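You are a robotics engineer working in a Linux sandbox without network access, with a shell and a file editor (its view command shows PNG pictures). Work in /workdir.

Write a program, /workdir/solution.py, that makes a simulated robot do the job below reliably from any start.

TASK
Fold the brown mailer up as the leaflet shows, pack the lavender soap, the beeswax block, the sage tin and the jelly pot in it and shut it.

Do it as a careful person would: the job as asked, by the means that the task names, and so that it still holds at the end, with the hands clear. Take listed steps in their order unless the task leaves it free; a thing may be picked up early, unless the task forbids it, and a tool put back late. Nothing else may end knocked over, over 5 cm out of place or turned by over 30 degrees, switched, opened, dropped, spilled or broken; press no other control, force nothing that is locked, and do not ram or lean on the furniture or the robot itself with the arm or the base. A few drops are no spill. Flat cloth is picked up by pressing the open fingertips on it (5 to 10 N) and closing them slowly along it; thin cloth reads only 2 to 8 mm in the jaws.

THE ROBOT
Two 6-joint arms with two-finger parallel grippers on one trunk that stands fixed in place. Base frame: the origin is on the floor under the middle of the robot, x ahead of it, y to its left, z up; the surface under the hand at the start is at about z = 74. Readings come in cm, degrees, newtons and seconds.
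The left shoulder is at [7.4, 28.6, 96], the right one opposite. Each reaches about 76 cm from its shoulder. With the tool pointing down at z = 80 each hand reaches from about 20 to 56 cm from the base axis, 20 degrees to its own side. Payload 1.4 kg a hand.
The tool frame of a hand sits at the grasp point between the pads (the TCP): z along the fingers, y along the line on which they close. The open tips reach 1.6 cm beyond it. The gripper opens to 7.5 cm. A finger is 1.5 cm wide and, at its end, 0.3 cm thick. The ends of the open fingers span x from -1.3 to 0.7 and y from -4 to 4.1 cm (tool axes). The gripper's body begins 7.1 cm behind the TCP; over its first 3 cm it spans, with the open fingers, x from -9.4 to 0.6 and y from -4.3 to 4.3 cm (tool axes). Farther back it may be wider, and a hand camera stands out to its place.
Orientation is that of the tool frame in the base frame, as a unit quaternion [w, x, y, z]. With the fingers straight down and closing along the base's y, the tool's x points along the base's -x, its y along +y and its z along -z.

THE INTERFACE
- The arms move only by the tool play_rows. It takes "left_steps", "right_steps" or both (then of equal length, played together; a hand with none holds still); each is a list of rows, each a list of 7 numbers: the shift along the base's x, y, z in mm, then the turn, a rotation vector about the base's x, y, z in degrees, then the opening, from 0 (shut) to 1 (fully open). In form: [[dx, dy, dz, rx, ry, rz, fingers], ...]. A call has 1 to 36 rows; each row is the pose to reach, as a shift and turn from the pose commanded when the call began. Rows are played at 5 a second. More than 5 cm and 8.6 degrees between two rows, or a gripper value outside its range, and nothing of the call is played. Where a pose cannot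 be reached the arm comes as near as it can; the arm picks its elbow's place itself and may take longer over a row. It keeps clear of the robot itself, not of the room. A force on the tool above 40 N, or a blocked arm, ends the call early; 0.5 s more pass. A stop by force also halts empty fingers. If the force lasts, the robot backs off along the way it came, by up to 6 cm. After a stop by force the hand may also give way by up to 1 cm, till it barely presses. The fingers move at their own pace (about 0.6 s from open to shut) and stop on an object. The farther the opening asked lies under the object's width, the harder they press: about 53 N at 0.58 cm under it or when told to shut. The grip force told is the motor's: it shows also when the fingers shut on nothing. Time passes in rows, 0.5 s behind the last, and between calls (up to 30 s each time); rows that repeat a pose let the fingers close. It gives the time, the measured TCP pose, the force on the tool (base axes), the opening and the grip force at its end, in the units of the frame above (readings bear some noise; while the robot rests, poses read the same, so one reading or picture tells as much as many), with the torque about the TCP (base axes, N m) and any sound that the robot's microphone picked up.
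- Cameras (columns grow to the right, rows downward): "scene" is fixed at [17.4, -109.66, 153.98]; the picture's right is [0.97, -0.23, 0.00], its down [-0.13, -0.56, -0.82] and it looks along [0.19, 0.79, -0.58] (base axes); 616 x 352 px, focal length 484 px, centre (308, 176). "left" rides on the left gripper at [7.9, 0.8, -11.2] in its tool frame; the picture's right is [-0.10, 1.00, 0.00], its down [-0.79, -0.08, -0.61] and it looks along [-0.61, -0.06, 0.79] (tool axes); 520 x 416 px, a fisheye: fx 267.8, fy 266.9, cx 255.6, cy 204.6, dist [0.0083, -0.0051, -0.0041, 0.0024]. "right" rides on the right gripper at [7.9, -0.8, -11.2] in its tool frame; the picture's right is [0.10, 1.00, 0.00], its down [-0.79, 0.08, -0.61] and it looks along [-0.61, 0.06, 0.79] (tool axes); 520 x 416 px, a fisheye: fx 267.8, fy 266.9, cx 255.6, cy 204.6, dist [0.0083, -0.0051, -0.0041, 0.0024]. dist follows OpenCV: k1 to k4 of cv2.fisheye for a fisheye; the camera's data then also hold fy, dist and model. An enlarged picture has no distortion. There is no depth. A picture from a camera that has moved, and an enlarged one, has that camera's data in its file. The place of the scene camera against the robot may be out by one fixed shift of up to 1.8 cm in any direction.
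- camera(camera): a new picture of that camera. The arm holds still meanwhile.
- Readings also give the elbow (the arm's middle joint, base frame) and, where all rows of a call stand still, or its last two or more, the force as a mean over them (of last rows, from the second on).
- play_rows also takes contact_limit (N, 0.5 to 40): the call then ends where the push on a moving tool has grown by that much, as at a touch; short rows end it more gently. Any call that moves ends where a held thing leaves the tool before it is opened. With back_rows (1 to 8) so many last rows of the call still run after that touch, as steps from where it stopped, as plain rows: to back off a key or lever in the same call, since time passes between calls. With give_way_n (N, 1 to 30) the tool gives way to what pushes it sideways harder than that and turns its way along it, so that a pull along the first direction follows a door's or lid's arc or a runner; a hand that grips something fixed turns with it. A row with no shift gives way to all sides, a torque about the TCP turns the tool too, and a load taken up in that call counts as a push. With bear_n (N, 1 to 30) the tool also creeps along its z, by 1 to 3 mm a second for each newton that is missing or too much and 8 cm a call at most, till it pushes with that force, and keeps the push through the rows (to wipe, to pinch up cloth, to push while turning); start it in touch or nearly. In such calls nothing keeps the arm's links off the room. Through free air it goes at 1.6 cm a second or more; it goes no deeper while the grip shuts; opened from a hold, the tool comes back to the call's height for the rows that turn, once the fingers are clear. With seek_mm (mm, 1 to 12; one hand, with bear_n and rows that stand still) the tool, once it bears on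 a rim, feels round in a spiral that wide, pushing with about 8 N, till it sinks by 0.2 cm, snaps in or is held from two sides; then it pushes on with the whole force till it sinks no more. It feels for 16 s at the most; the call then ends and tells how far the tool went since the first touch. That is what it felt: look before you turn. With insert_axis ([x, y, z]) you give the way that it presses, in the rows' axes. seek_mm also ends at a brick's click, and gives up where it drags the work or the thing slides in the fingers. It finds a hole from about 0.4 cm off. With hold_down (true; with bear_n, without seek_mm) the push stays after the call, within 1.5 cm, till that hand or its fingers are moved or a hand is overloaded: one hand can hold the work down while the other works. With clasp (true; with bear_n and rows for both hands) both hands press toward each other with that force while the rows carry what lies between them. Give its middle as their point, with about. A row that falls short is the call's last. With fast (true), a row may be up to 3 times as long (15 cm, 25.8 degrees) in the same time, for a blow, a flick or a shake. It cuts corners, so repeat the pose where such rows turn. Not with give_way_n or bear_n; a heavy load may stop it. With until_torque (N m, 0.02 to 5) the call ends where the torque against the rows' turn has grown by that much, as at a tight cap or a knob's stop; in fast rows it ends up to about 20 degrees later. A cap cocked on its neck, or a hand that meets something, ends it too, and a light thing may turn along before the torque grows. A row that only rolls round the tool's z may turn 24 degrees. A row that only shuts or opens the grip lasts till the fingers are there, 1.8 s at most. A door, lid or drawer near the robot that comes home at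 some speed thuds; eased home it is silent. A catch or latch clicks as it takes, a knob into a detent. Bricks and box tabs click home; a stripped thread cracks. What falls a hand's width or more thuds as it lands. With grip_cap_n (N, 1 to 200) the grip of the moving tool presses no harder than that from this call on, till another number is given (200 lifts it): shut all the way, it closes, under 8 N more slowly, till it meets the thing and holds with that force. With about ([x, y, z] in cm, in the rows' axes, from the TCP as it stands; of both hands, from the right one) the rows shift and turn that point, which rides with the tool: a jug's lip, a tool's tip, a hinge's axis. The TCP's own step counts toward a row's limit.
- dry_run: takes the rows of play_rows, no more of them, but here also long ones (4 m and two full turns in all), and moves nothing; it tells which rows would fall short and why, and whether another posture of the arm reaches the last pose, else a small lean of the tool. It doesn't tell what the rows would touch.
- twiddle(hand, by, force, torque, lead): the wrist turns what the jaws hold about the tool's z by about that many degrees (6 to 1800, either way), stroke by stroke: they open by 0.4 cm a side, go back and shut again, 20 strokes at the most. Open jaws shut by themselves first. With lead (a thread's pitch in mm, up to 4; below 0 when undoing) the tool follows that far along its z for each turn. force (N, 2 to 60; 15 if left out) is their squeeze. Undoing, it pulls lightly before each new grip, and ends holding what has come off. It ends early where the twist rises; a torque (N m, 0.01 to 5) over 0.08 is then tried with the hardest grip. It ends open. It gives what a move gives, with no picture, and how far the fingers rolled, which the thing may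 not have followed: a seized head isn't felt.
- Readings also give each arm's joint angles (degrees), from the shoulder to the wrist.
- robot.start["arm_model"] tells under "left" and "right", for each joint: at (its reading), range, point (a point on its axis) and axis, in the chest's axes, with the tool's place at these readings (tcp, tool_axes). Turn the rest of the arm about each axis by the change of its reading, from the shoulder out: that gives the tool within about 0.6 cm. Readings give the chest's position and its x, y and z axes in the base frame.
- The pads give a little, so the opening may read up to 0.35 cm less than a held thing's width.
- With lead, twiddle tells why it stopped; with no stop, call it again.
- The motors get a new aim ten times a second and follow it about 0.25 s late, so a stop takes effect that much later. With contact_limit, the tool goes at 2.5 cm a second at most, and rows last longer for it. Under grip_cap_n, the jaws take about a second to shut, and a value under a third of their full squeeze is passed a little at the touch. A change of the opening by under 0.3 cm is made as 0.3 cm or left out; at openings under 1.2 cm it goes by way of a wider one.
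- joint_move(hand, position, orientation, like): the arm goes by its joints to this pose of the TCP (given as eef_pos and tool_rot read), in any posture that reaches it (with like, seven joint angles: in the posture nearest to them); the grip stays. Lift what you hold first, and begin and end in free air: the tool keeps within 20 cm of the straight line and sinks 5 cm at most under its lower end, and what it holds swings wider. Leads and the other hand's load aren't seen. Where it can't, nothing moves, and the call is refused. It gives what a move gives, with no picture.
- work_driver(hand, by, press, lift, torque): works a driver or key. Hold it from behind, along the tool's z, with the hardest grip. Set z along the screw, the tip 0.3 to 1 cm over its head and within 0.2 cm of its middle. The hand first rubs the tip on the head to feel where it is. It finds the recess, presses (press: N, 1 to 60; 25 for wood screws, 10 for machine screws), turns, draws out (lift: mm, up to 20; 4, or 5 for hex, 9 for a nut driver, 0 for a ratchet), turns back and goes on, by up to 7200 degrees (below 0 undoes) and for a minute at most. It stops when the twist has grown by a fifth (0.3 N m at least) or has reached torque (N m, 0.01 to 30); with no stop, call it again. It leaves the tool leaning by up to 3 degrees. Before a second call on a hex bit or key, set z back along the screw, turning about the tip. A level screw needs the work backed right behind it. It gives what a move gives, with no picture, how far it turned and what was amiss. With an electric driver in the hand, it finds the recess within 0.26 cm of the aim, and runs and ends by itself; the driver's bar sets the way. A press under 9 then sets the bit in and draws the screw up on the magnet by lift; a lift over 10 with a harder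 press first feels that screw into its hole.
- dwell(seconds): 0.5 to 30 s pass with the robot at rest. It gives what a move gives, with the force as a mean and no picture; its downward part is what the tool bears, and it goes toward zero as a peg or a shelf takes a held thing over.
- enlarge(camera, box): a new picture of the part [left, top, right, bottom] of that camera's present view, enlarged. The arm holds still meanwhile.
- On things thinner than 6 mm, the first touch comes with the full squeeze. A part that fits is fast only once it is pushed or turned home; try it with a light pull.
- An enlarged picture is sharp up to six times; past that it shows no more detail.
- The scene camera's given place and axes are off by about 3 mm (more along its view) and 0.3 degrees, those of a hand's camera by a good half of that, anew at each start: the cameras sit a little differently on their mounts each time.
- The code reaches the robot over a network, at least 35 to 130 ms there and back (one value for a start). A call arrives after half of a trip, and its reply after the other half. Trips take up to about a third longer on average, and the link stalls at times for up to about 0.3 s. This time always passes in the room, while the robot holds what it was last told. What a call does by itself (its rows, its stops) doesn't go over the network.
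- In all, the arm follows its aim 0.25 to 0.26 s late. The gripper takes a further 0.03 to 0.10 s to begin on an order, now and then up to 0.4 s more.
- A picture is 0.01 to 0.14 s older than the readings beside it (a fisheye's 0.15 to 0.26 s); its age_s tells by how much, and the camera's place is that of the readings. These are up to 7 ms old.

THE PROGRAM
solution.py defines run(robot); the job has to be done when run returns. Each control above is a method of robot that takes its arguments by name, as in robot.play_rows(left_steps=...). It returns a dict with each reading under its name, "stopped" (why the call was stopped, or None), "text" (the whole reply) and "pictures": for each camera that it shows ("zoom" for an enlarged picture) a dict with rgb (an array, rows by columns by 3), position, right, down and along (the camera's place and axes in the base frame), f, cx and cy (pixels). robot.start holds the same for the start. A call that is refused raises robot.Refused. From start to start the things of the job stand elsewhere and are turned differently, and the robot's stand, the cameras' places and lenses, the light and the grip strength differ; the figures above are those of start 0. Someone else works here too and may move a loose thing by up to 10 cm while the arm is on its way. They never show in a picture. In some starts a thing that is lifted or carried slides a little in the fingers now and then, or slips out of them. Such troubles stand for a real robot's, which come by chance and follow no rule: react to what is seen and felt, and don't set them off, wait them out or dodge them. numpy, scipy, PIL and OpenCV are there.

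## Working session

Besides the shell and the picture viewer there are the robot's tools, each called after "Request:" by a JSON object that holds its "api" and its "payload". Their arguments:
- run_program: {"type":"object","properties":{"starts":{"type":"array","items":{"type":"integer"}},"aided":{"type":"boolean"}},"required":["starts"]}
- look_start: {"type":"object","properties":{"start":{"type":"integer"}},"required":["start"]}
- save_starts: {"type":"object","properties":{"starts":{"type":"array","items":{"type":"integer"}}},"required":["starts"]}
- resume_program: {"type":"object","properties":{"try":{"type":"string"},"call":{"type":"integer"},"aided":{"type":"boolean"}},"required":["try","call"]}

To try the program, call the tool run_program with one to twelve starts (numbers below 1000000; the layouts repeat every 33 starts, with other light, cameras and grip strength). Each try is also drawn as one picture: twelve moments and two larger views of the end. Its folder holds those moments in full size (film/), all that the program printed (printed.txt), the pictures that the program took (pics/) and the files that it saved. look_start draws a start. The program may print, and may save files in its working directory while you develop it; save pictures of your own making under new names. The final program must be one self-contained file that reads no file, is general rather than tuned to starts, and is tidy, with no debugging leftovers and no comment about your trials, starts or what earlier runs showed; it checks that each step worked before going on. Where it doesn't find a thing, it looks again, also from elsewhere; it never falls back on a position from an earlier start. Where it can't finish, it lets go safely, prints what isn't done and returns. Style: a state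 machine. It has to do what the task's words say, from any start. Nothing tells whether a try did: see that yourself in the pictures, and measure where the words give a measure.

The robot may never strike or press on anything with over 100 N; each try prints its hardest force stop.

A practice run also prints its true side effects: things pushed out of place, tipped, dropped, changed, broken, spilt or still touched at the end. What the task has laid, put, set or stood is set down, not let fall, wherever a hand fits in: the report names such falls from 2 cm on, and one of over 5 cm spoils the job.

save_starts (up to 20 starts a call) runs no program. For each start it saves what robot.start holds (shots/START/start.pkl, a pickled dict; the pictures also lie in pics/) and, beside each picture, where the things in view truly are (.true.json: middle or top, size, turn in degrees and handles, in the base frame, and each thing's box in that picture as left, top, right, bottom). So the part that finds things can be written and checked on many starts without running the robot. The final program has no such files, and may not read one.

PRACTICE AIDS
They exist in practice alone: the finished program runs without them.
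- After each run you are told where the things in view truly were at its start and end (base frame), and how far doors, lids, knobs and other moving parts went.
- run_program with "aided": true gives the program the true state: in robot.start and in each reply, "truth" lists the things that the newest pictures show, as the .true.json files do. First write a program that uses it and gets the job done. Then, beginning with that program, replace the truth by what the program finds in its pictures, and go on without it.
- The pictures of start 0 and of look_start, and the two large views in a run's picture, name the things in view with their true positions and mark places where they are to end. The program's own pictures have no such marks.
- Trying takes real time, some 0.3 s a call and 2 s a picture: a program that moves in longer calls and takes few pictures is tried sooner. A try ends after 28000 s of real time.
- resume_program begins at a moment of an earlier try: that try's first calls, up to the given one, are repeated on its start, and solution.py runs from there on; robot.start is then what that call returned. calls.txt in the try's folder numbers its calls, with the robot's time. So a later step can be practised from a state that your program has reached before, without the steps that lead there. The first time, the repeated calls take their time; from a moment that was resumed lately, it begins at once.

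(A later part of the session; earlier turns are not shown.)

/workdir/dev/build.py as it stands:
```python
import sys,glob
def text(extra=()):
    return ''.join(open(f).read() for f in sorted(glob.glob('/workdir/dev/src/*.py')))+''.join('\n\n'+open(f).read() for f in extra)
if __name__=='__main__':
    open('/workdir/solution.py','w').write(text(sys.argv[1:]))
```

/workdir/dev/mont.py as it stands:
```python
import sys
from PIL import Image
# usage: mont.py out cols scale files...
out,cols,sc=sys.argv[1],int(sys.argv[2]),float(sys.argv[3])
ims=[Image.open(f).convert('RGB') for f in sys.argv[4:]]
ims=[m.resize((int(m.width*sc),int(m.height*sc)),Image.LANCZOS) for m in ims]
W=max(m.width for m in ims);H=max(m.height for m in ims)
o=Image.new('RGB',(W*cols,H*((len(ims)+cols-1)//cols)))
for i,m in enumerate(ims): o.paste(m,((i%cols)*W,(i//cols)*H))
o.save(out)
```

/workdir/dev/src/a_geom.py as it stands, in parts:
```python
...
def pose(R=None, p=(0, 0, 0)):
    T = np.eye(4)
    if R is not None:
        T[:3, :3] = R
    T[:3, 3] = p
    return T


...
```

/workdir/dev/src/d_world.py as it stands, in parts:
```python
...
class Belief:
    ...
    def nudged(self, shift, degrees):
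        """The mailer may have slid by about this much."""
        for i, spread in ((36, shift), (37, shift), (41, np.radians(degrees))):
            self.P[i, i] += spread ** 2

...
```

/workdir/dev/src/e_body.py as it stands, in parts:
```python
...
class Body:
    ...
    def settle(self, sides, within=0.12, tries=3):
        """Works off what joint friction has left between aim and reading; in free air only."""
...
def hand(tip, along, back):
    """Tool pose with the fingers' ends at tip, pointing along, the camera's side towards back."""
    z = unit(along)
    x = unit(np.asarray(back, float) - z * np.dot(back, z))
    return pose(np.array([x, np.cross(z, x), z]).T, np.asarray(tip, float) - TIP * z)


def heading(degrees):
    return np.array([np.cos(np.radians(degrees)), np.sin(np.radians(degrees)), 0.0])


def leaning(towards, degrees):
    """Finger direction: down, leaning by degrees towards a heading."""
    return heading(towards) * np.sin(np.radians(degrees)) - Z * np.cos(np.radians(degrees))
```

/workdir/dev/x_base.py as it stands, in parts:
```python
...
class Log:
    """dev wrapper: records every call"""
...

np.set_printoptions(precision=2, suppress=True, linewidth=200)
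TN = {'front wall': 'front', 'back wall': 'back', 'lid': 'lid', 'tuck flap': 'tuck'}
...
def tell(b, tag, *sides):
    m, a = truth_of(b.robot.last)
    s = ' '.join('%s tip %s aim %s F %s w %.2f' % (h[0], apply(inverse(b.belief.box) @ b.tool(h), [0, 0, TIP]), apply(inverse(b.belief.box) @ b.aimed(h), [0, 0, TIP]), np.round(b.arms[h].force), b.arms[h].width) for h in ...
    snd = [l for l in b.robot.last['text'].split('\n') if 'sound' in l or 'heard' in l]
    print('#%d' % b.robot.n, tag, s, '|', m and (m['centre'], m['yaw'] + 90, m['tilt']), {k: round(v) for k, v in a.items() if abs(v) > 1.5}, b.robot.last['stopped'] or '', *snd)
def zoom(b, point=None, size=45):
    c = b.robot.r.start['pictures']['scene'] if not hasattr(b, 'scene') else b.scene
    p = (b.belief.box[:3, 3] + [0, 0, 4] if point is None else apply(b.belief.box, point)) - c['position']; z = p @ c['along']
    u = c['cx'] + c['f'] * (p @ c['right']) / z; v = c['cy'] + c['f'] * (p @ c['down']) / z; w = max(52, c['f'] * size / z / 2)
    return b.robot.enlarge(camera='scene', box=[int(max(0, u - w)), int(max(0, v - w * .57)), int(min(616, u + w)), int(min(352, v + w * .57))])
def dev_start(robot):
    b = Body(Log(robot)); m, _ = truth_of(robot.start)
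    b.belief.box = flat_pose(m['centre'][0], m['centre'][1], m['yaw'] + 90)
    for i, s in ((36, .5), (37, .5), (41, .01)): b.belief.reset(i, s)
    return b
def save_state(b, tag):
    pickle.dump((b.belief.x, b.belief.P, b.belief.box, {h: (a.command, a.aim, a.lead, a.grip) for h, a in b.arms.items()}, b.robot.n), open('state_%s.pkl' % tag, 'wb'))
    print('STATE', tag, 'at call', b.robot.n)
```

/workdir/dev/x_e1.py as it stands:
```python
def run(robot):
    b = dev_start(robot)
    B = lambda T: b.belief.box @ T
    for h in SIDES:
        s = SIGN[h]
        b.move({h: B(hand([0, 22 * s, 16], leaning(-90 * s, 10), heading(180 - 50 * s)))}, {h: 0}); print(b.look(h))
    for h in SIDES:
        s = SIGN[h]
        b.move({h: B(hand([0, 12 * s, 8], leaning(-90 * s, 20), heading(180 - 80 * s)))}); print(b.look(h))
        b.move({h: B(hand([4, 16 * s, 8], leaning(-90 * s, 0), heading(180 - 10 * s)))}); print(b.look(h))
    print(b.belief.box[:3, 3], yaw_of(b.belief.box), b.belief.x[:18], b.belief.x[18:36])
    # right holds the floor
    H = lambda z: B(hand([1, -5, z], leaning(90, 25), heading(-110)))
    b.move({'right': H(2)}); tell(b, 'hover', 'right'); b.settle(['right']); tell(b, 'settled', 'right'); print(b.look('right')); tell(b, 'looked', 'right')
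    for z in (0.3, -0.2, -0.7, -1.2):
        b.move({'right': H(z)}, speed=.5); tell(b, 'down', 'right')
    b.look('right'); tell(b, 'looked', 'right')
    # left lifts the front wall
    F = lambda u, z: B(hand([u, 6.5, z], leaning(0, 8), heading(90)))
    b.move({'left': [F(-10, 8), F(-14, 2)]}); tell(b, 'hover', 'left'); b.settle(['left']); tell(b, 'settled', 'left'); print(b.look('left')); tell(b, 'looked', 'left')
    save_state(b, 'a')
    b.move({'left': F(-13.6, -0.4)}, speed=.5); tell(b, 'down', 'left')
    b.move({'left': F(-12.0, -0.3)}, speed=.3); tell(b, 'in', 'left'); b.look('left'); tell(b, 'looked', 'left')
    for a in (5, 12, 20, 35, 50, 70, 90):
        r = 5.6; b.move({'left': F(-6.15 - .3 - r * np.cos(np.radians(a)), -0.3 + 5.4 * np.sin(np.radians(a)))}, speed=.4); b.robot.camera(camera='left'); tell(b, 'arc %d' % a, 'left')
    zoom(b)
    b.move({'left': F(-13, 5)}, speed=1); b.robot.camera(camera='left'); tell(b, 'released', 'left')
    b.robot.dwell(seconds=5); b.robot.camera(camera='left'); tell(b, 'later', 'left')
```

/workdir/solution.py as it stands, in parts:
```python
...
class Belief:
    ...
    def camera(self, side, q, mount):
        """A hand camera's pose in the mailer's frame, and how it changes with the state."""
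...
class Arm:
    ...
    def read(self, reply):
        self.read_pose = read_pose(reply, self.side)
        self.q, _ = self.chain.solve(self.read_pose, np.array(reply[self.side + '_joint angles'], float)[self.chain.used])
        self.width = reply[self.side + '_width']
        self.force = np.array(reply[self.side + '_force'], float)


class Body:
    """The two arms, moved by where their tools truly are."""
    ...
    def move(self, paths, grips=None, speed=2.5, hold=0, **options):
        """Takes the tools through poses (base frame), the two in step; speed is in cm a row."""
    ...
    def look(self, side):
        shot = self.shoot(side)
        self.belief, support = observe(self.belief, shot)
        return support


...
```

Request:
{"api": "run_program", "payload": {"starts": [2], "aided": true}}

```text
start 2: the program ran to its end; ended at 50 s after 48 calls; force stops 0; side effects: gift box is still touched; picture: runs/010_start2/film.png
truly, at the start (base frame, cm): brown mailer middle [43.6, -7.6, 74.1], turned -81.0 degrees; lavender soap middle [62.1, -25.6, 75.2], turned -52.0 degrees; brown mailer inside top [44.0, -7.5, 74.3], turned -81.0 degrees; beeswax block middle [33.9, 19.3, 75.0], turned -5.0 degrees; sage tin middle [41.8, 31.8, 75.2], turned 102.0 degrees; jelly pot middle [50.3, -38.9, 75.9], turned 173.0 degrees; brown mailer left front ear middle [32.7, 3.1, 74.1], turned to -0.0 degrees (shut 90.0, open 0.0); brown mailer front wall middle [34.4, -9.0, 74.1], turned to 0.0 degrees (shut 90.0, open 0.0); brown mailer right front ear middle [36.4, -21.1, 74.1], turned to -0.0 degrees (shut 90.0, open 0.0); brown mailer left wall top middle [41.1, 8.7, 74.1], turned to 0.0 degrees (shut 90.0, open 0.0); brown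 mailer left outer wall middle [41.6, 5.3, 74.1], turned to 0.0 degrees (shut 90.0, open 0.0); brown mailer left inner wall middle [40.5, 12.1, 74.1], turned to 0.0 degrees (shut 90.0, open 0.0); brown mailer right outer wall middle [45.6, -20.4, 74.1], turned to 0.0 degrees (shut 90.0, open 0.0); brown mailer right wall top middle [46.1, -23.9, 74.1], turned to 0.0 degrees (shut 90.0, open 0.0); brown mailer right inner wall middle [46.6, -27.3, 74.1], turned to 0.0 degrees (shut 90.0, open 0.0); brown mailer left back ear middle [50.8, 5.9, 74.1], turned to 0.0 degrees (shut 90.0, open 0.0)
truly, at the end (base frame, cm): brown mailer middle [43.6, -7.6, 74.1], turned -81.0 degrees; lavender soap middle [62.1, -25.6, 75.2], turned -52.0 degrees; brown mailer inside top [44.0, -7.5, 74.3], turned -81.0 degrees; beeswax block middle [33.9, 19.3, 75.0], turned -5.0 degrees; jelly pot middle [50.3, -38.9, 75.9], turned 173.0 degrees; brown mailer right outer wall middle [45.6, -20.4, 74.2], turned to 0.0 degrees (shut 90.0, open 0.0); brown mailer left front ear middle [32.7, 3.2, 74.2], turned to 0.0 degrees (shut 90.0, open 0.0); brown mailer front wall middle [34.5, -9.0, 74.2], turned to 0.0 degrees (shut 90.0, open 0.0); brown mailer back wall middle [52.8, -6.2, 74.1], turned to 0.0 degrees (shut 90.0, open 0.0); brown mailer right back ear middle [54.5, -18.3, 74.2], turned to 0.0 degrees (shut 90.0, open 0.0); brown mailer right wall top middle [46.1, -23.9, 74.2], turned to -0.0 degrees (shut 90.0, open 0.0); brown mailer right front ear middle [36.4, -21.0, 74.2], turned to 0.0 degrees (shut 90.0, open 0.0); brown mailer right inner wall middle [46.6, -27.3, 74.2], turned to -0.0 degrees (shut 90.0, open 0.0); brown mailer left outer wall middle [41.7, 5.3, 74.1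], turned to -0.0 degrees (shut 90.0, open 0.0); brown mailer left wall top middle [41.2, 8.7, 74.1], turned to 0.0 degrees (shut 90.0, open 0.0); brown mailer right lid wing middle [63.6, -15.7, 74.2], turned to 0.0 degrees (shut 90.0, open 0.0)
truly, parts that move: brown mailer left front ear turns from 90 (shut) to 0 (open) degrees: -0 at the start, -0 to -0 on the way, 0 at the end; brown mailer front wall turns from 90 (shut) to 0 (open) degrees: 0 at the start, 0 to 0 on the way, 0 at the end; brown mailer right front ear turns from 90 (shut) to 0 (open) degrees: -0 at the start, -0 to -0 on the way, 0 at the end; brown mailer left wall top turns from 90 (shut) to 0 (open) degrees: 0 at the start, 0 to 0 on the way, 0 at the end; brown mailer left outer wall turns from 90 (shut) to 0 (open) degrees: 0 at the start, 0 to 0 on the way, -0 at the end; brown mailer left inner wall turns from 90 (shut) to 0 (open) degrees: 0 at the start, 0 to 0 on the way, 0 at the end; brown mailer right outer wall turns from 90 (shut) to 0 (open) degrees: 0 at the start, 0 to 0 on the way, 0 at the end; brown mailer right wall top turns from 90 (shut) to 0 (open) degrees: 0 at the start, 0 to 0 on the way, -0 at the end
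6, -7.6, 74.1], 9.0, 0) {} 
#18 down r tip [ 1.15 -4.89  0.82] aim [ 0.92 -5.01  0.31] F [1. 1. 2.] w 0.00 | ([43.6, -7.6, 74.1], 9.0, 0) {} 
#19 down r tip [ 1.24 -4.89  0.44] aim [ 0.99 -5.   -0.18] F [-0. -0.  3.] w 0.00 | ([43.6, -7.6, 74.1], 9.0, 0) {} 
#20 down r tip [ 1.25 -4.91  0.39] aim [ 1.  -5.  -0.7] F [-3. -2.  6.] w 0.00 | ([43.6, -7.6, 74.1], 9.0, 0) {} 
#21 down r tip [ 1.25 -4.89  0.36] aim [ 1.  -5.  -1.2] F [-1. -1.  8.] w 0.00 | ([43.6, -7.6, 74.1], 9.0, 0) {} 
#22 looked r tip [ 1.31 -4.86  0.63] aim [ 1.07 -4.97 -0.93] F [-1. -1.  8.] w 0.00 | ([43.6, -7.6, 74.1], 9.0, 0) {} 
#23 hover l tip [-14.52   7.2    1.94] aim [-14.21   6.78   1.94] F [ 1. -0.  1.] w 0.00 | ([43.6, -7.6, 74.1], 9.0, 0) {} 
#25 settled l tip [-14.21   6.77   1.88] aim [-14.21   6.78   1.94] F [-2.  2.  0.] w 0.00 | ([43.6, -7.6, 74.1], 9.0, 0) {} 
77.41892338337894
#26 looked l tip [-14.09   7.17   1.73] aim [-14.09   7.17   1.8 ] F [-2.  2.  0.] w 0.00 | ([43.6, -7.6, 74.1], 9.0, 0) {} 
STATE a at call 26
#27 down l tip [-13.6    6.52   0.18] aim [-13.59   6.46  -0.38] F [-3.  2.  3.] w 0.00 | ([43.6, -7.6, 74.1], 9.0, 0) {} 
#28 in l tip [-12.89   6.5    0.21] aim [-11.99   6.46  -0.28] F [-5.  2.  3.] w 0.00 | ([43.6, -7.6, 74.1], 9.0, 0) {} 
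#29 looked l tip [-13.14   6.52   0.18] aim [-12.24   6.48  -0.32] F [-5.  2.  3.] w 0.00 | ([43.6, -7.6, 74.1], 9.0, 0) {} 
#31 arc 5 l tip [-12.59   6.69   0.31] aim [-12.02   6.49   0.18] F [-2.  1.  0.] w 0.00 | ([43.6, -7.6, 74.1], 9.0, 0) {} 
#33 arc 12 l tip [-12.57   6.76   0.5 ] aim [-11.92   6.49   0.83] F [-1.  1. -1.] w 0.00 | ([43.6, -7.6, 74.1], 9.0, 0) {} 
#35 arc 20 l tip [-12.08   6.94   0.92] aim [-11.7    6.49   1.55] F [-2. -1. -1.] w 0.00 | ([43.6, -7.6, 74.1], 9.0, 0) {} 
#37 arc 35 l tip [-11.41   6.93   2.18] aim [-11.02   6.48   2.81] F [ 0.  0. -1.] w 0.00 | ([43.6, -7.6, 74.1], 9.0, 0) {} 
#39 arc 50 l tip [-10.33   6.8    3.26] aim [-10.02   6.46   3.86] F [-1. -0. -2.] w 0.00 | ([43.6, -7.6, 74.1], 9.0, 0) {} 
#41 arc 70 l tip [-8.54  6.63  4.54] aim [-8.35  6.48  4.79] F [-3.  3. -0.] w 0.00 | ([43.6, -7.6, 74.1], 9.0, 0) {} 
#43 arc 90 l tip [-6.56  6.58  5.36] aim [-6.44  6.49  5.11] F [-3.  4. -0.] w 0.00 | ([43.6, -7.6, 74.1], 9.0, 0) {} 
#46 released l tip [-12.98   6.68   4.62] aim [-12.98   6.49   5.02] F [ 2. -4. -1.] w 0.00 | ([43.6, -7.6, 74.1], 9.0, 0) {} 
#48 later l tip [-12.98   6.68   4.62] aim [-12.98   6.49   5.02] F [ 2. -4. -1.] w 0.00 | ([43.6, -7.6, 74.1], 9.0, 0) {}
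```

```bash
cd /workdir; cat $(ls -d runs/* | tail -1)/printed.txt
```

```text
242.45214184686
242.6426181584722
217.03524917710263
118.25586370140893
226.5609408979893
104.01934197056224
[43.63 -7.64 74.  ] 8.474887650234875 [-0.17 -0.2   0.48  0.23  0.76  0.79  0.44 -0.59 -0.09  0.51 -0.2  -0.14  0.02 -0.06 -0.13 -0.44 -0.13 -1.71] [ 0.3  -0.86  0.69 -0.07 -0.79  2.4   0.77 -0.31 -0.18  0.32  0.45 -0.15 -0.18 -0.03 -0.03 -0.35 -0.16 -2.43]
#13 hover r tip [ 0.47 -5.2   1.63] aim [ 0.63 -4.9   2.01] F [ 2.  1. -0.] w 0.00 | ([43.6, -7.6, 74.1], 9.0, 0) {} 
#16 settled r tip [ 0.29 -4.92  1.7 ] aim [ 0.63 -4.9   2.01] F [ 1. -0. -2.] w 0.00 | ([43.6, -7.6, 74.1], 9.0, 0) {} 
171.7340092931821
#17 looked r tip [ 0.57 -4.94  1.31] aim [ 0.91 -4.92  1.63] F [ 1. -0. -2.] w 0.00 | ([43.6, -7.6, 74.1], 9.0, 0) {} 
#18 down r tip [ 1.15 -4.89  0.82] aim [ 0.92 -5.01  0.31] F [1. 1. 2.] w 0.00 | ([43.6, -7.6, 74.1], 9.0, 0) {} 
#19 down r tip [ 1.24 -4.89  0.44] aim [ 0.99 -5.   -0.18] F [-0. -0.  3.] w 0.00 | ([43.6, -7.6, 74.1], 9.0, 0) {} 
#20 down r tip [ 1.25 -4.91  0.39] aim [ 1.  -5.  -0.7] F [-3. -2.  6.] w 0.00 | ([43.6, -7.6, 74.1], 9.0, 0) {} 
#21 down r tip [ 1.25 -4.89  0.36] aim [ 1.  -5.  -1.2] F [-1. -1.  8.] w 0.00 | ([43.6, -7.6, 74.1], 9.0, 0) {} 
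#22 looked r tip [ 1.31 -4.86  0.63] aim [ 1.07 -4.97 -0.93] F [-1. -1.  8.] w 0.00 | ([43.6, -7.6, 74.1], 9.0, 0) {} 
#23 hover l tip [-14.52   7.2    1.94] aim [-14.21   6.78   1.94] F [ 1. -0.  1.] w 0.00 | ([43.6, -7.6, 74.1], 9.0, 0) {} 
#25 settled l tip [-14.21   6.77   1.88] aim [-14.21   6.78   1.94] F [-2.  2.  0.] w 0.00 | ([43.6, -7.6, 74.1], 9.0, 0) {} 
77.41892338337894
#26 looked l tip [-14.09   7.17   1.73] aim [-14.09   7.17   1.8 ] F [-2.  2.  0.] w 0.00 | ([43.6, -7.6, 74.1], 9.0, 0) {} 
STATE a at call 26
#27 down l tip [-13.6    6.52   0.18] aim [-13.59   6.46  -0.38] F [-3.  2.  3.] w 0.00 | ([43.6, -7.6, 74.1], 9.0, 0) {} 
#28 in l tip [-12.89   6.5    0.21] aim [-11.99   6.46  -0.28] F [-5.  2.  3.] w 0.00 | ([43.6, -7.6, 74.1], 9.0, 0) {} 
#29 looked l tip [-13.14   6.52   0.18] aim [-12.24   6.48  -0.32] F [-5.  2.  3.] w 0.00 | ([43.6, -7.6, 74.1], 9.0, 0) {} 
#31 arc 5 l tip [-12.59   6.69   0.31] aim [-12.02   6.49   0.18] F [-2.  1.  0.] w 0.00 | ([43.6, -7.6, 74.1], 9.0, 0) {} 
#33 arc 12 l tip [-12.57   6.76   0.5 ] aim [-11.92   6.49   0.83] F [-1.  1. -1.] w 0.00 | ([43.6, -7.6, 74.1], 9.0, 0) {} 
#35 arc 20 l tip [-12.08   6.94   0.92] aim [-11.7    6.49   1.55] F [-2. -1. -1.] w 0.00 | ([43.6, -7.6, 74.1], 9.0, 0) {} 
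#37 arc 35 l tip [-11.41   6.93   2.18] aim [-11.02   6.48   2.81] F [ 0.  0. -1.] w 0.00 | ([43.6, -7.6, 74.1], 9.0, 0) {} 
#39 arc 50 l tip [-10.33   6.8    3.26] aim [-10.02   6.46   3.86] F [-1. -0. -2.] w 0.00 | ([43.6, -7.6, 74.1], 9.0, 0) {} 
#41 arc 70 l tip [-8.54  6.63  4.54] aim [-8.35  6.48  4.79] F [-3.  3. -0.] w 0.00 | ([43.6, -7.6, 74.1], 9.0, 0) {} 
#43 arc 90 l tip [-6.56  6.58  5.36] aim [-6.44  6.49  5.11] F [-3.  4. -0.] w 0.00 | ([43.6, -7.6, 74.1], 9.0, 0) {} 
#46 released l tip [-12.98   6.68   4.62] aim [-12.98   6.49   5.02] F [ 2. -4. -1.] w 0.00 | ([43.6, -7.6, 74.1], 9.0, 0) {} 
#48 later l tip [-12.98   6.68   4.62] aim [-12.98   6.49   5.02] F [ 2. -4. -1.] w 0.00 | ([43.6, -7.6, 74.1], 9.0, 0) {} 
```

```bash
cd /workdir; d=$(ls -d runs/* | tail -1); ls $d/pics/*.png | xargs -n1 basename | tr '\n' ' '; python3 dev/mont.py dev/m.png 3 0.85 $(ls $d/pics/*.png | sed -n '5p;7p;9p;11p;12p;13p;14p;15p;21p')
```

```text
000_left.png 000_right.png 000_scene.png 002_left.png 004_right.png 007_left.png 009_left.png 012_right.png 014_right.png 020_right.png 026_right.png 031_left.png 034_left.png 037_left.png 039_left.png 041_left.png 043_left.png 046_left.png 048_left.png 050_left.png 051_zoom.png 054_left.png 057_left.png 
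```

View /workdir/dev/m.png

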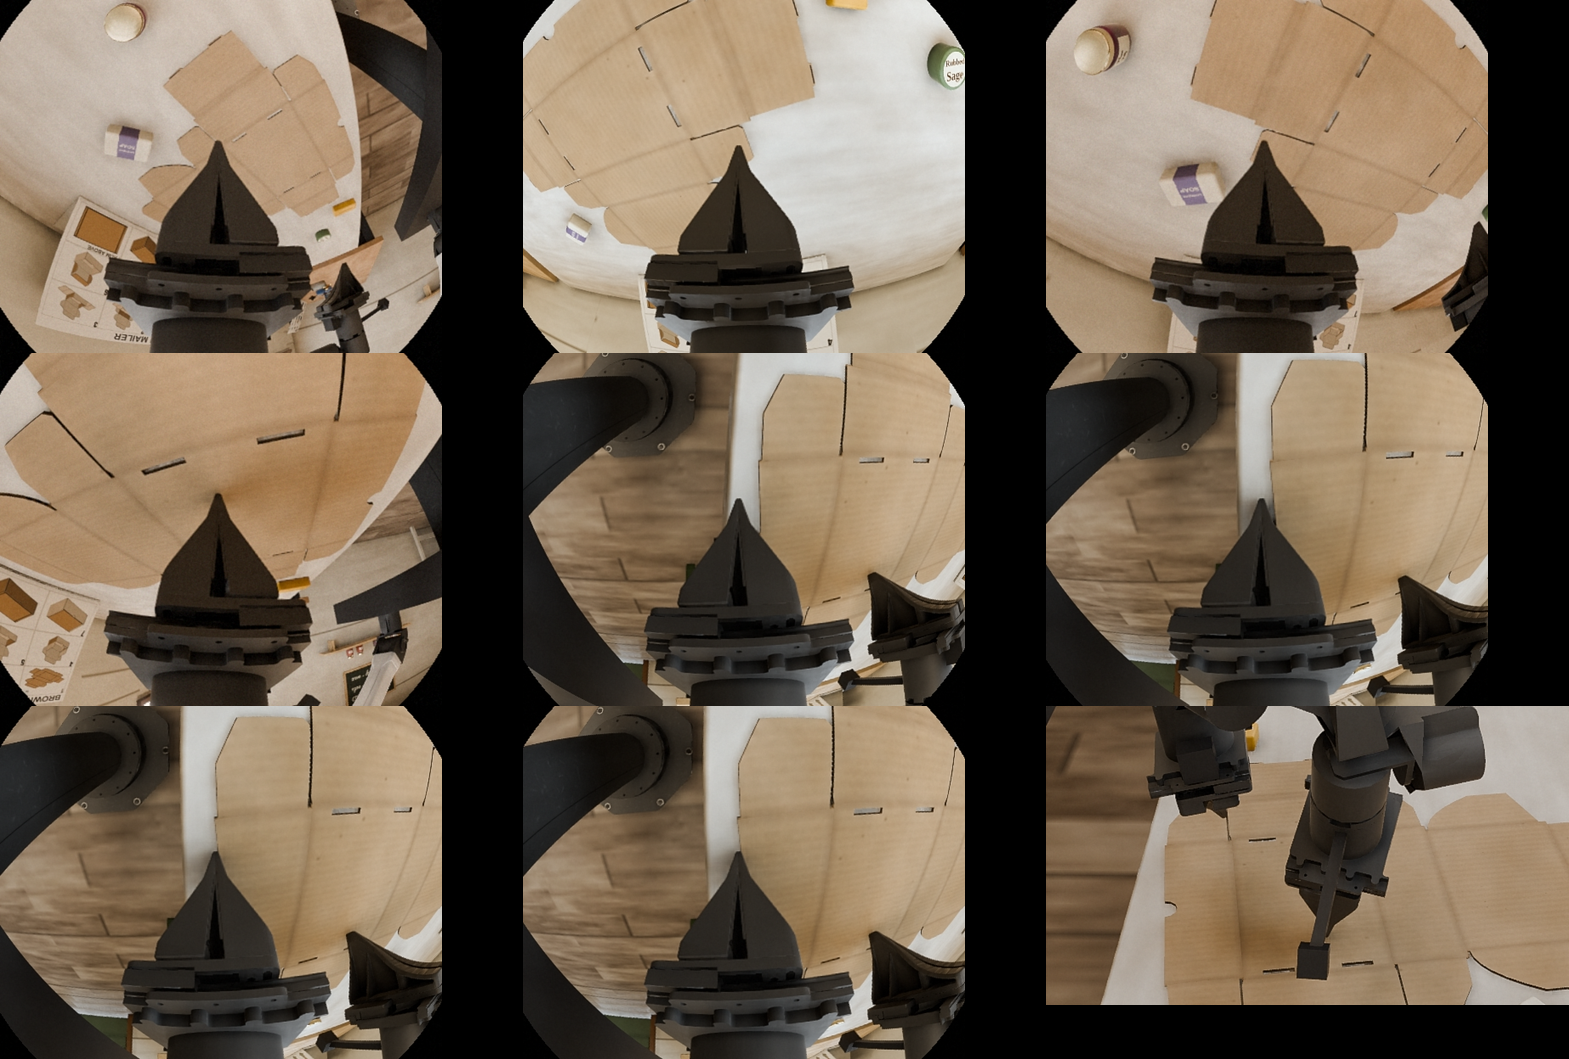

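```bash
cd /workdir/dev; python3 - <<'E'
s=open('x_base.py').read()
i=s.index('def save_state')
s=s[:i]+'''def dump_obj(o):
    if isinstance(o, (Belief, Chain, Arm)) or type(o).__name__ in ('Goods', 'Item'): return ('OBJ', type(o).__name__, {k: dump_obj(v) for k, v in o.__dict__.items()})
    if isinstance(o, dict): return {k: dump_obj(v) for k, v in o.items()}
    return o
def load_obj(o):
    if isinstance(o, tuple) and len(o) == 3 and isinstance(o[0], str) and o[0] == 'OBJ':
        r = object.__new__(globals()[o[1]]); r.__dict__.update({k: load_obj(v) for k, v in o[2].items()}); return r
    if isinstance(o, dict): return {k: load_obj(v) for k, v in o.items()}
    return o
def save_state(b, tag):
    d = {k: dump_obj(v) for k, v in b.__dict__.items() if k not in ('robot', 'reply', 'shots')}
    pickle.dump((d, b.robot.n, {k: v for k, v in b.robot.last.items() if k != 'pictures'}), open('state_%s.pkl' % tag, 'wb'))
    say('STATE', tag, 'at call', b.robot.n)
def resume(robot, cls=None):
    import base64, zlib
    d, n, last = pickle.loads(zlib.decompress(base64.b64decode(STATE)))
    b = object.__new__(cls or Body); b.__dict__.update({k: load_obj(v) for k, v in d.items()}); b.robot = Log(robot); b.robot.n = n; b.robot.last = last; b.reply = last; b.shots = {}
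    return b
def say(*a):
    with open('say.txt', 'a') as f: print(*a, file=f)
'''
s=s.replace("    print('#%d' % b.robot.n","    say('#%d' % b.robot.n")
s=s.replace("    c = b.robot.r.start['pictures']['scene'] if not hasattr(b, 'scene') else b.scene","    c = b.scene")
s=s.replace("    b = Body(Log(robot)); m, _","    b = Body(Log(robot)); b.scene = {k: v for k, v in robot.start['pictures']['scene'].items() if k != 'rgb'}; m, _")
s=s.replace("m and (m['centre'], m['yaw'] + 90, m['tilt'])","m and '%s %d %d' % (m['centre'], m['yaw'] + 90, m['tilt'])")
s=s.replace("'%s tip %s aim %s F %s w %.2f'","'%s %s>%s F%s w%.1f'").replace("precision=2, suppress","precision=1, suppress")
open('x_base.py','w').write(s)
s=open('build.py').read()
s=s[:s.index("if __name__")]+'''if __name__=='__main__':
    import base64,zlib
    args=[a for a in sys.argv[1:] if ':' not in a]; t=text(['/workdir/dev/x_base.py']+['/workdir/dev/'+a for a in args] if args else [])
    for a in sys.argv[1:]:
        if ':' in a:
            k,tag=a.split(':'); f=glob.glob('/workdir/runs/%s*/state_%s.pkl'%(k,tag))[0]
            import pickle; print(f, 'call', pickle.load(open(f,'rb'))[1])
            t+='\\nSTATE=%r\\n'%base64.b64encode(zlib.compress(open(f,'rb').read()))
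    compile(t,'solution.py','exec')
    open('/workdir/solution.py','w').write(t)
'''
open('build.py','w').write(s)
s=open('x_e1.py').read()
s=s.replace('print(','say(')
i=s.index("    b.move({'left': F(-13.6, -0.4)}")
s=s[:i]+'''    b.move({'left': F(-13.3, -0.6)}, speed=.5); tell(b, 'down', 'left')
    b.move({'left': F(-10.5, -0.5)}, speed=.3); tell(b, 'in', 'left'); b.look('left'); tell(b, 'looked', 'left')
    for a in (10, 20, 35, 50, 70, 90):
        r = 4.3; b.move({'left': F(-6.15 - r * np.cos(np.radians(a)), -0.3 + 5.4 * np.sin(np.radians(a)))}, speed=.4); b.robot.camera(camera='left'); tell(b, 'arc %d' % a, 'left')
    zoom(b)
    b.move({'left': F(-13, 5)}, speed=1); b.robot.camera(camera='left'); tell(b, 'released', 'left')
    b.robot.dwell(seconds=5); b.robot.camera(camera='left'); tell(b, 'later', 'left')
'''
open('x_e1.py','w').write(s)
E
cat > last.sh <<'E'
#!/bin/bash
# prints say.txt (and any traceback) of the newest run(s)
n=$(ls /workdir/runs | sed 's/_.*//' | sort -n | tail -1)
for d in /workdir/runs/${n}_*; do echo "== $d"; cat $d/say.txt 2>/dev/null | tail -n ${1:-100}; tail -n 12 $d/printed.txt; done
E
chmod +x last.sh; python3 build.py x_e1.py
```

```text
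(no output)
```

Request:
{"api": "run_program", "payload": {"starts": [2], "aided": true}}

```text
start 2: the program ran to its end; ended at 49 s after 45 calls; force stops 0; side effects: gift box is still touched; picture: runs/011_start2/film.png
truly, at the start (base frame, cm): brown mailer middle [43.6, -7.6, 74.1], turned -81.0 degrees; lavender soap middle [62.1, -25.6, 75.2], turned -52.0 degrees; brown mailer inside top [44.0, -7.5, 74.3], turned -81.0 degrees; beeswax block middle [33.9, 19.3, 75.0], turned -5.0 degrees; sage tin middle [41.8, 31.8, 75.2], turned 102.0 degrees; jelly pot middle [50.3, -38.9, 75.9], turned 173.0 degrees; brown mailer left front ear middle [32.7, 3.1, 74.1], turned to -0.0 degrees (shut 90.0, open 0.0); brown mailer front wall middle [34.4, -9.0, 74.1], turned to 0.0 degrees (shut 90.0, open 0.0); brown mailer right front ear middle [36.4, -21.1, 74.1], turned to -0.0 degrees (shut 90.0, open 0.0); brown mailer left wall top middle [41.1, 8.7, 74.1], turned to 0.0 degrees (shut 90.0, open 0.0); brown mailer left outer wall middle [41.6, 5.3, 74.1], turned to 0.0 degrees (shut 90.0, open 0.0); brown mailer left inner wall middle [40.5, 12.1, 74.1], turned to 0.0 degrees (shut 90.0, open 0.0); brown mailer right outer wall middle [45.6, -20.4, 74.1], turned to 0.0 degrees (shut 90.0, open 0.0); brown mailer right wall top middle [46.1, -23.9, 74.1], turned to 0.0 degrees (shut 90.0, open 0.0); brown mailer right inner wall middle [46.6, -27.3, 74.1], turned to 0.0 degrees (shut 90.0, open 0.0); brown mailer left back ear middle [50.8, 5.9, 74.1], turned to 0.0 degrees (shut 90.0, open 0.0)
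truly, at the end (base frame, cm): brown mailer middle [44.1, -7.4, 74.1], turned -83.0 degrees; lavender soap middle [62.1, -25.6, 75.2], turned -52.0 degrees; brown mailer inside top [44.5, -7.3, 74.3], turned -83.0 degrees; beeswax block middle [33.9, 19.3, 75.0], turned -5.0 degrees; jelly pot middle [50.3, -38.9, 75.9], turned 173.0 degrees; brown mailer right outer wall middle [45.6, -20.3, 74.2], turned to 0.0 degrees (shut 90.0, open 0.0); brown mailer front wall middle [34.9, -8.5, 74.1], turned to 0.0 degrees (shut 90.0, open 0.0); brown mailer left front ear middle [33.6, 3.7, 74.2], turned to 0.0 degrees (shut 90.0, open 0.0); brown mailer back wall middle [53.3, -6.3, 74.1], turned to 0.0 degrees (shut 90.0, open 0.0); brown mailer right back ear middle [54.6, -18.5, 74.2], turned to 0.0 degrees (shut 90.0, open 0.0); brown mailer right wall top middle [46.0, -23.8, 74.2], turned to -0.0 degrees (shut 90.0, open 0.0); brown mailer right front ear middle [36.4, -20.6, 74.2], turned to 0.0 degrees (shut 90.0, open 0.0); brown mailer right inner wall middle [46.4, -27.2, 74.2], turned to -0.0 degrees (shut 90.0, open 0.0); brown mailer left outer wall middle [42.6, 5.5, 74.1], turned to -0.0 degrees (shut 90.0, open 0.0); brown mailer right lid wing middle [63.8, -16.2, 74.2], turned to 0.0 degrees (shut 90.0, open 0.0); brown mailer lid middle [62.4, -5.2, 74.1], turned to -0.0 degrees (shut 90.0, open 0.0)
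truly, parts that move: brown mailer left front ear turns from 90 (shut) to 0 (open) degrees: -0 at the start, -0 to -0 on the way, 0 at the end; brown mailer front wall turns from 90 (shut) to 0 (open) degrees: 0 at the start, 0 to 0.1 on the way, 0 at the end; brown mailer right front ear turns from 90 (shut) to 0 (open) degrees: -0 at the start, -0 to -0 on the way, 0 at the end; brown mailer left wall top turns from 90 (shut) to 0 (open) degrees: 0 at the start, 0 to 0 on the way, 0 at the end; brown mailer left outer wall turns from 90 (shut) to 0 (open) degrees: 0 at the start, 0 to 0 on the way, -0 at the end; brown mailer left inner wall turns from 90 (shut) to 0 (open) degrees: 0 at the start, 0 to 0 on the way, 0 at the end; brown mailer right outer wall turns from 90 (shut) to 0 (open) degrees: 0 at the start, 0 to 0 on the way, 0 at the end; brown mailer right wall top turns from 90 (shut) to 0 (open) degrees: 0 at the start, 0 to 0 on the way, -0 at the end
```

```bash
cd /workdir; dev/last.sh 14
```

```text
== /workdir/runs/011_start2
78.93182745253795
#25 looked l [-13.9   7.    1.7]>[-13.9   7.1   1.7] F[-2.  2.  1.] w0.0 | [43.6, -7.6, 74.1] 9 0 {} 
STATE a at call 25
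#26 down l [-13.3   6.5   0.1]>[-13.3   6.5  -0.6] F[-2. -1.  7.] w0.0 | [43.6, -7.6, 74.1] 9 0 {} 
#27 in l [-12.3   6.5   0.1]>[-10.5   6.4  -0.4] F[-6.  3.  4.] w0.0 | [43.6, -7.6, 74.1] 9 0 {} 
#28 looked l [-12.6   6.5   0.2]>[-10.8   6.4  -0.4] F[-6.  3.  4.] w0.0 | [43.6, -7.6, 74.1] 9 0 {} 
#30 arc 10 l [-11.8   6.8   0.5]>[-10.4   6.5   0.6] F[-3.  1. -1.] w0.0 | [44.1, -7.4, 74.1] 7 0 {} 
#32 arc 20 l [-10.5   6.9   1. ]>[-10.2   6.5   1.6] F[ 1. -1. -2.] w0.0 | [44.1, -7.4, 74.1] 7 0 {} 
#34 arc 35 l [-10.1   6.8   2.1]>[-9.7  6.5  2.8] F[-1. -1. -1.] w0.0 | [44.1, -7.4, 74.1] 7 0 {} 
#36 arc 50 l [-9.4  6.8  3.3]>[-8.9  6.5  3.8] F[-0.  0. -2.] w0.0 | [44.1, -7.4, 74.1] 7 0 {} 
#38 arc 70 l [-8.   6.8  4.3]>[-7.6  6.5  4.8] F[-2.  1. -1.] w0.0 | [44.1, -7.4, 74.1] 7 0 {} 
#40 arc 90 l [-6.3  6.5  5.3]>[-6.1  6.5  5.1] F[-3.  3. -1.] w0.0 | [44.1, -7.4, 74.1] 7 0 {} 
#43 released l [-13.    6.8   4.5]>[-13.    6.5   5. ] F[ 2. -2. -1.] w0.0 | [44.1, -7.4, 74.1] 7 0 {} 
#45 later l [-13.    6.8   4.5]>[-13.    6.5   5. ] F[ 2. -2. -1.] w0.0 | [44.1, -7.4, 74.1] 7 0 {} 
```

```bash
cd /workdir/dev; cat > x_e2.py <<'E'
def run(robot):
    b = resume(robot)
    B = lambda T: b.belief.box @ T
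    b.move({'left': B(hand([-10, 12, 8], leaning(0, 8), heading(90)))})
    H = lambda z: B(hand([0, -3, z], leaning(90, 25), heading(-90)))
    b.move({'right': [B(hand([1, -5, 3], leaning(90, 25), heading(-110))), H(3)]}, {'right': 6}); b.look('right')
    b.move({'right': H(-2.5)}, speed=.7); tell(b, 'hold', 'right')
    for name, lean, grip, back, push in (('inner15', 15, 5, 180, 2.5), ('closed10', 12, 0, 180, 3), ('inner30', 30, 5, 180, 3.5), ('edge', 8, 0, -105, 3)):
        off = (grip / 2 if grip else -.3) if back == 180 else -.6
        def F(v, z):
            T = hand([0, v, z], leaning(-90, lean), heading(back))
            return B(T @ pose(p=[0, -off, 0] if back == 180 else [off, 0, 0]))
        b.move({'left': [B(hand([0, 23, 9], leaning(-90, lean), heading(back))), F(24.2, 2)]}, {'left': grip}); b.settle(['left']); b.belief.nudged(.3, 2); b.look('left'); tell(b, name + ' hover', 'left')
        b.move({'left': F(23.8, -.7)}, speed=.5); tell(b, 'down', 'left')
        b.move({'left': F(22.87 - push, -.5)}, speed=.3); b.look('left'); tell(b, 'in', 'left')
        b.robot.enlarge(camera='left', box=[160, 90, 360, 250])
        for z in (0.4, 1.0, 2, 4):
            b.move({'left': F(22.87 - push - z * .1, z)}, speed=.2); b.robot.camera(camera='left'); tell(b, 'up', 'left')
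        b.move({'left': F(27, 4)}, speed=1); b.robot.camera(camera='left'); tell(b, 'released', 'left')
E
python3 build.py x_e2.py 011:a
```

```text
/workdir/runs/011_start2/state_a.pkl call 25
```

Request:
{"api": "resume_program", "payload": {"try": "011_start2", "call": 25, "aided": true}}

```text
start 2: the program ran to its end; ended at 114 s after 77 calls; force stops 0; side effects: gift box is still touched; picture: runs/012_start2/film.png
truly, at the start (base frame, cm): brown mailer middle [43.6, -7.6, 74.1], turned -81.0 degrees; lavender soap middle [62.1, -25.6, 75.2], turned -52.0 degrees; brown mailer inside top [44.0, -7.5, 74.3], turned -81.0 degrees; beeswax block middle [33.9, 19.3, 75.0], turned -5.0 degrees; sage tin middle [41.8, 31.8, 75.2], turned 102.0 degrees; jelly pot middle [50.3, -38.9, 75.9], turned 173.0 degrees; brown mailer left front ear middle [32.7, 3.1, 74.1], turned to -0.0 degrees (shut 90.0, open 0.0); brown mailer front wall middle [34.4, -9.0, 74.1], turned to 0.0 degrees (shut 90.0, open 0.0); brown mailer right front ear middle [36.4, -21.1, 74.1], turned to -0.0 degrees (shut 90.0, open 0.0); brown mailer left wall top middle [41.1, 8.7, 74.1], turned to 0.0 degrees (shut 90.0, open 0.0); brown mailer left outer wall middle [41.6, 5.3, 74.1], turned to 0.0 degrees (shut 90.0, open 0.0); brown mailer left inner wall middle [40.5, 12.1, 74.1], turned to 0.0 degrees (shut 90.0, open 0.0); brown mailer right outer wall middle [45.6, -20.4, 74.1], turned to 0.0 degrees (shut 90.0, open 0.0); brown mailer right wall top middle [46.1, -23.9, 74.1], turned to 0.0 degrees (shut 90.0, open 0.0); brown mailer right inner wall middle [46.6, -27.3, 74.1], turned to 0.0 degrees (shut 90.0, open 0.0); brown mailer left back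 ear middle [50.8, 5.9, 74.1], turned to 0.0 degrees (shut 90.0, open 0.0)
truly, at the end (base frame, cm): brown mailer middle [44.1, -7.6, 74.1], turned -81.0 degrees; lavender soap middle [62.1, -25.6, 75.2], turned -52.0 degrees; brown mailer inside top [44.5, -7.6, 74.3], turned -81.0 degrees; beeswax block middle [33.9, 19.3, 75.0], turned -5.0 degrees; sage tin middle [41.8, 31.8, 75.2], turned 102.0 degrees; jelly pot middle [50.3, -38.9, 75.9], turned 173.0 degrees; brown mailer left inner wall middle [40.9, 12.0, 74.2], turned to 0.5 degrees (shut 90.0, open 0.0); brown mailer right outer wall middle [46.2, -20.5, 74.2], turned to 0.0 degrees (shut 90.0, open 0.0); brown mailer front wall middle [35.0, -9.2, 74.2], turned to 0.0 degrees (shut 90.0, open 0.0); brown mailer back wall middle [53.3, -6.1, 74.1], turned to -0.0 degrees (shut 90.0, open 0.0); brown mailer right front ear middle [37.1, -21.2, 74.2], turned to 0.0 degrees (shut 90.0, open 0.0); brown mailer left wall top middle [41.4, 8.6, 74.2], turned to 0.3 degrees (shut 90.0, open 0.0); brown mailer right back ear middle [55.2, -18.2, 74.2], turned to 0.0 degrees (shut 90.0, open 0.0); brown mailer right wall top middle [46.8, -23.9, 74.2], turned to -0.0 degrees (shut 90.0, open 0.0); brown mailer left outer wall middle [42.0, 5.2, 74.1], turned to -0.0 degrees (shut 90.0, open 0.0); brown mailer right inner wall middle [47.4, -27.3, 74.2], turned to -0.0 degrees (shut 90.0, open 0.0)
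truly, parts that move: brown mailer left front ear turns from 90 (shut) to 0 (open) degrees: -0 at the start, -0 to -0 on the way, 0 at the end; brown mailer front wall turns from 90 (shut) to 0 (open) degrees: 0 at the start, 0 to 0 on the way, 0 at the end; brown mailer right front ear turns from 90 (shut) to 0 (open) degrees: -0 at the start, -0 to -0 on the way, 0 at the end; brown mailer left wall top turns from 90 (shut) to 0 (open) degrees: 0 at the start, -0.2 to 9.3 on the way, 0.3 at the end; brown mailer left outer wall turns from 90 (shut) to 0 (open) degrees: 0 at the start, 0 to 7.6 on the way, -0 at the end; brown mailer left inner wall turns from 90 (shut) to 0 (open) degrees: 0 at the start, -0.1 to 9 on the way, 0.5 at the end; brown mailer right outer wall turns from 90 (shut) to 0 (open) degrees: 0 at the start, 0 to 0 on the way, 0 at the end; brown mailer right wall top turns from 90 (shut) to 0 (open) degrees: 0 at the start, 0 to 0 on the way, -0 at the end
```

```bash
cd /workdir; dev/last.sh 60
```

```text
== /workdir/runs/012_start2
#29 hold r [-0.3 -3.1  0.3]>[ 0.1 -3.  -2.5] F[-4. -3. 17.] w6.0 | [44.1, -7.7, 74.1] 9 0 {} 
#34 inner15 hover l [ 0.3 22.2  2.7]>[ 0.3 22.3  2.6] F[-1. -0.  1.] w5.0 | [44.1, -7.7, 74.1] 9 0 {} 
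#35 down l [ 0.1 21.5  0.5]>[-0.  21.4 -0. ] F[1. 2. 9.] w5.0 | [44.1, -7.7, 74.1] 9 0 {} 
#37 in l [ 0.1 20.3  0.4]>[ 0.1 18.1  0.1] F[-2.  6.  4.] w5.0 | [44.1, -7.6, 74.1] 9 0 {} 
#40 up l [ 0.2 20.3  0.5]>[-0.  17.9  1. ] F[-1.  4. -1.] w5.0 | [44.1, -7.6, 74.1] 9 0 {} 
#42 up l [ 0.2 20.3  0.6]>[-0.  17.9  1.6] F[ 1.  5. -2.] w5.0 | [44.1, -7.6, 74.1] 9 0 {} 
#44 up l [ 0.2 20.2  1.6]>[-0.  17.8  2.7] F[ 1.  3. -2.] w5.0 | [44.1, -7.6, 74.1] 9 0 {'innerL': 2, 'topL': 2, 'outerL': 3} 
#46 up l [ 0.2 19.9  3.5]>[-0.  17.6  4.7] F[ 0.  4. -2.] w5.0 | [44.1, -7.6, 74.1] 9 0 {'innerL': 6, 'topL': 6, 'outerL': 8} 
#48 released l [-0.2 24.6  4.3]>[-0.  24.5  4.7] F[ 3. -0. -0.] w5.0 | [44.1, -7.6, 74.1] 9 0 {} 
#52 closed10 hover l [ 0.1 24.   1.8]>[ 0.1 24.1  1.9] F[-1.  0. -2.] w0.0 | [44.1, -7.6, 74.1] 9 0 {} 
#53 down l [-0.2 24.2 -0.2]>[-0.1 24.1 -0.7] F[1. 1. 7.] w0.0 | [44.1, -7.6, 74.1] 9 0 {} 
#55 in l [-0.  22.9 -0.2]>[ 0.1 20.6 -0.6] F[-3.  6.  6.] w0.0 | [44.1, -7.6, 74.1] 9 0 {} 
#58 up l [-0.  22.9 -0. ]>[-0.  20.1  0.3] F[-1.  5. -0.] w0.0 | [44.1, -7.6, 74.1] 9 0 {} 
#60 up l [-0.  22.9  0.2]>[-0.  20.1  0.9] F[ 0.  6. -0.] w0.0 | [44.1, -7.6, 74.1] 9 0 {} 
#62 up l [-0.  22.8  0.9]>[-0.  20.   1.9] F[ 0.  6. -1.] w0.0 | [44.1, -7.6, 74.1] 9 0 {'innerL': 2, 'topL': 2, 'outerL': 2} 
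#64 up l [-0.  22.4  3. ]>[-0.  19.8  3.9] F[ 1.  5. -1.] w0.0 | [44.1, -7.6, 74.1] 9 0 {'innerL': 7, 'topL': 8, 'outerL': 6} 
#66 released l [-0.1 27.3  3.6]>[-0.  27.2  4. ] F[ 3. -1. -1.] w0.0 | [44.1, -7.6, 74.1] 9 0 {} 
#70 inner30 hover l [ 0.1 22.   3.2]>[ 0.1 22.1  3.3] F[-2.  0.  1.] w5.0 | [44.1, -7.6, 74.1] 9 0 {} 
#71 down l [ 0.  21.9  1.2]>[-0.  21.6  0.6] F[-1.  2.  5.] w5.0 | [44.1, -7.6, 74.1] 9 0 {} 
#73 in l [ 0.5 20.4  1. ]>[ 0.  17.4  0.8] F[-5. 11. 11.] w5.1 | [44.1, -7.6, 74.1] 9 0 {} 
#76 up l [ 0.5 20.4  1.1]>[ 0.  17.2  1.6] F[0. 9. 4.] w5.1 | [44.1, -7.6, 74.1] 9 0 {} 
#78 up l [ 0.6 20.4  1.1]>[-0.  17.1  2.2] F[1. 8. 1.] w5.1 | [44.1, -7.6, 74.1] 9 0 {} 
#80 up l [ 0.5 20.3  1.4]>[-0.  17.   3.2] F[ 1.  8. -2.] w5.1 | [44.1, -7.6, 74.1] 9 0 {} 
#82 up l [ 0.5 20.   3.7]>[-0.  16.8  5.2] F[ 1.  7. -0.] w5.1 | [44.1, -7.6, 74.1] 9 0 {'innerL': 9, 'topL': 9, 'outerL': 2} 
#84 released l [-0.2 24.9  4.7]>[-0.  24.8  5.2] F[ 2. -0. -1.] w5.0 | [44.1, -7.6, 74.1] 9 0 {} 
#88 edge hover l [ 0.2 24.5  2.1]>[ 0.1 24.5  2. ] F[-1. -0.  1.] w0.0 | [44.1, -7.6, 74.1] 9 0 {} 
#89 down l [ 0.2 24.3 -0. ]>[ 0.1 24.4 -0.8] F[-4.  2.  8.] w0.0 | [44.1, -7.6, 74.1] 9 0 {} 
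#91 in l [ 0.4 23.9 -0.1]>[ 0.2 21.  -0.6] F[-4.  9. 10.] w0.0 | [44.1, -7.6, 74.1] 9 0 {} 
#94 up l [ 0.4 23.3  0. ]>[ 0.2 20.4  0.3] F[0. 8. 3.] w0.0 | [44.1, -7.6, 74.1] 9 0 {} 
#96 up l [ 0.4 23.3  0.1]>[ 0.2 20.3  0.9] F[1. 8. 1.] w0.0 | [44.1, -7.6, 74.1] 9 0 {} 
#98 up l [ 0.4 23.3  0.6]>[ 0.2 20.2  1.9] F[ 0.  8. -3.] w0.0 | [44.1, -7.6, 74.1] 9 0 {'outerL': 2} 
#100 up l [-0.  20.3  3.4]>[ 0.1 20.   3.9] F[-0.  0. -1.] w0.0 | [44.1, -7.6, 74.1] 9 0 {} 
#102 released l [-0.1 27.6  3.6]>[ 0.1 27.5  3.9] F[ 3. -0. -1.] w0.0 | [44.1, -7.6, 74.1] 9 0 {} 
```

```bash
cd /workdir/dev
cat > x_e3.py <<'E'
def run(robot):
    b = resume(robot)
    B = lambda T: b.belief.box @ T
    H = lambda z: B(hand([3.5, -1, z], leaning(90, 25), heading(-135)))
    b.move({'right': [B(hand([1, -5, 0.5], leaning(90, 25), heading(-110))), B(hand([1, -5, 3], leaning(90, 25), heading(-110))), H(3)]}, {'right': 0}); b.belief.nudged(.5, 1); b.look('right')
    b.move({'right': H(-2.8)}, speed=.7); tell(b, 'hold', 'right')
    F = lambda u, z, lean=12: B(hand([u, 3, z], leaning(0, lean) - .25 * Y, heading(90)))
    b.move({'left': F(-13.8, 2)}); b.settle(['left']); b.look('left')
    b.move({'left': F(-13.5, -.6)}, speed=.5); tell(b, 'down', 'left')
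    b.move({'left': F(-10.2, -.5)}, speed=.3); tell(b, 'in', 'left')
    for u, z in ((-10.2, 1.5), (-10.2, 3), (-9.5, 4)):
        b.move({'left': F(u, z)}, speed=.3); b.robot.camera(camera='left'); tell(b, 'up', 'left')
    for u, z in ((-9.5, 4), (-6.3, 4.8), (-4.2, 4.6), (-2.3, 3.6), (-1.5, 2)):
        b.move({'left': [F(min(u, -6), 4.8), F(u, z)]}, speed=.6); b.robot.camera(camera='left'); tell(b, 'push', 'left')
        b.move({'left': [F(min(u, -6), 4.8), F(-13.5, 4.8)]}, speed=1); b.robot.camera(camera='left'); tell(b, 'released', 'left')
        b.robot.dwell(seconds=5); tell(b, 'later')
    zoom(b)
    save_state(b, 'b')
E
python3 build.py x_e3.py 011:a
```

```text
/workdir/runs/011_start2/state_a.pkl call 25
```

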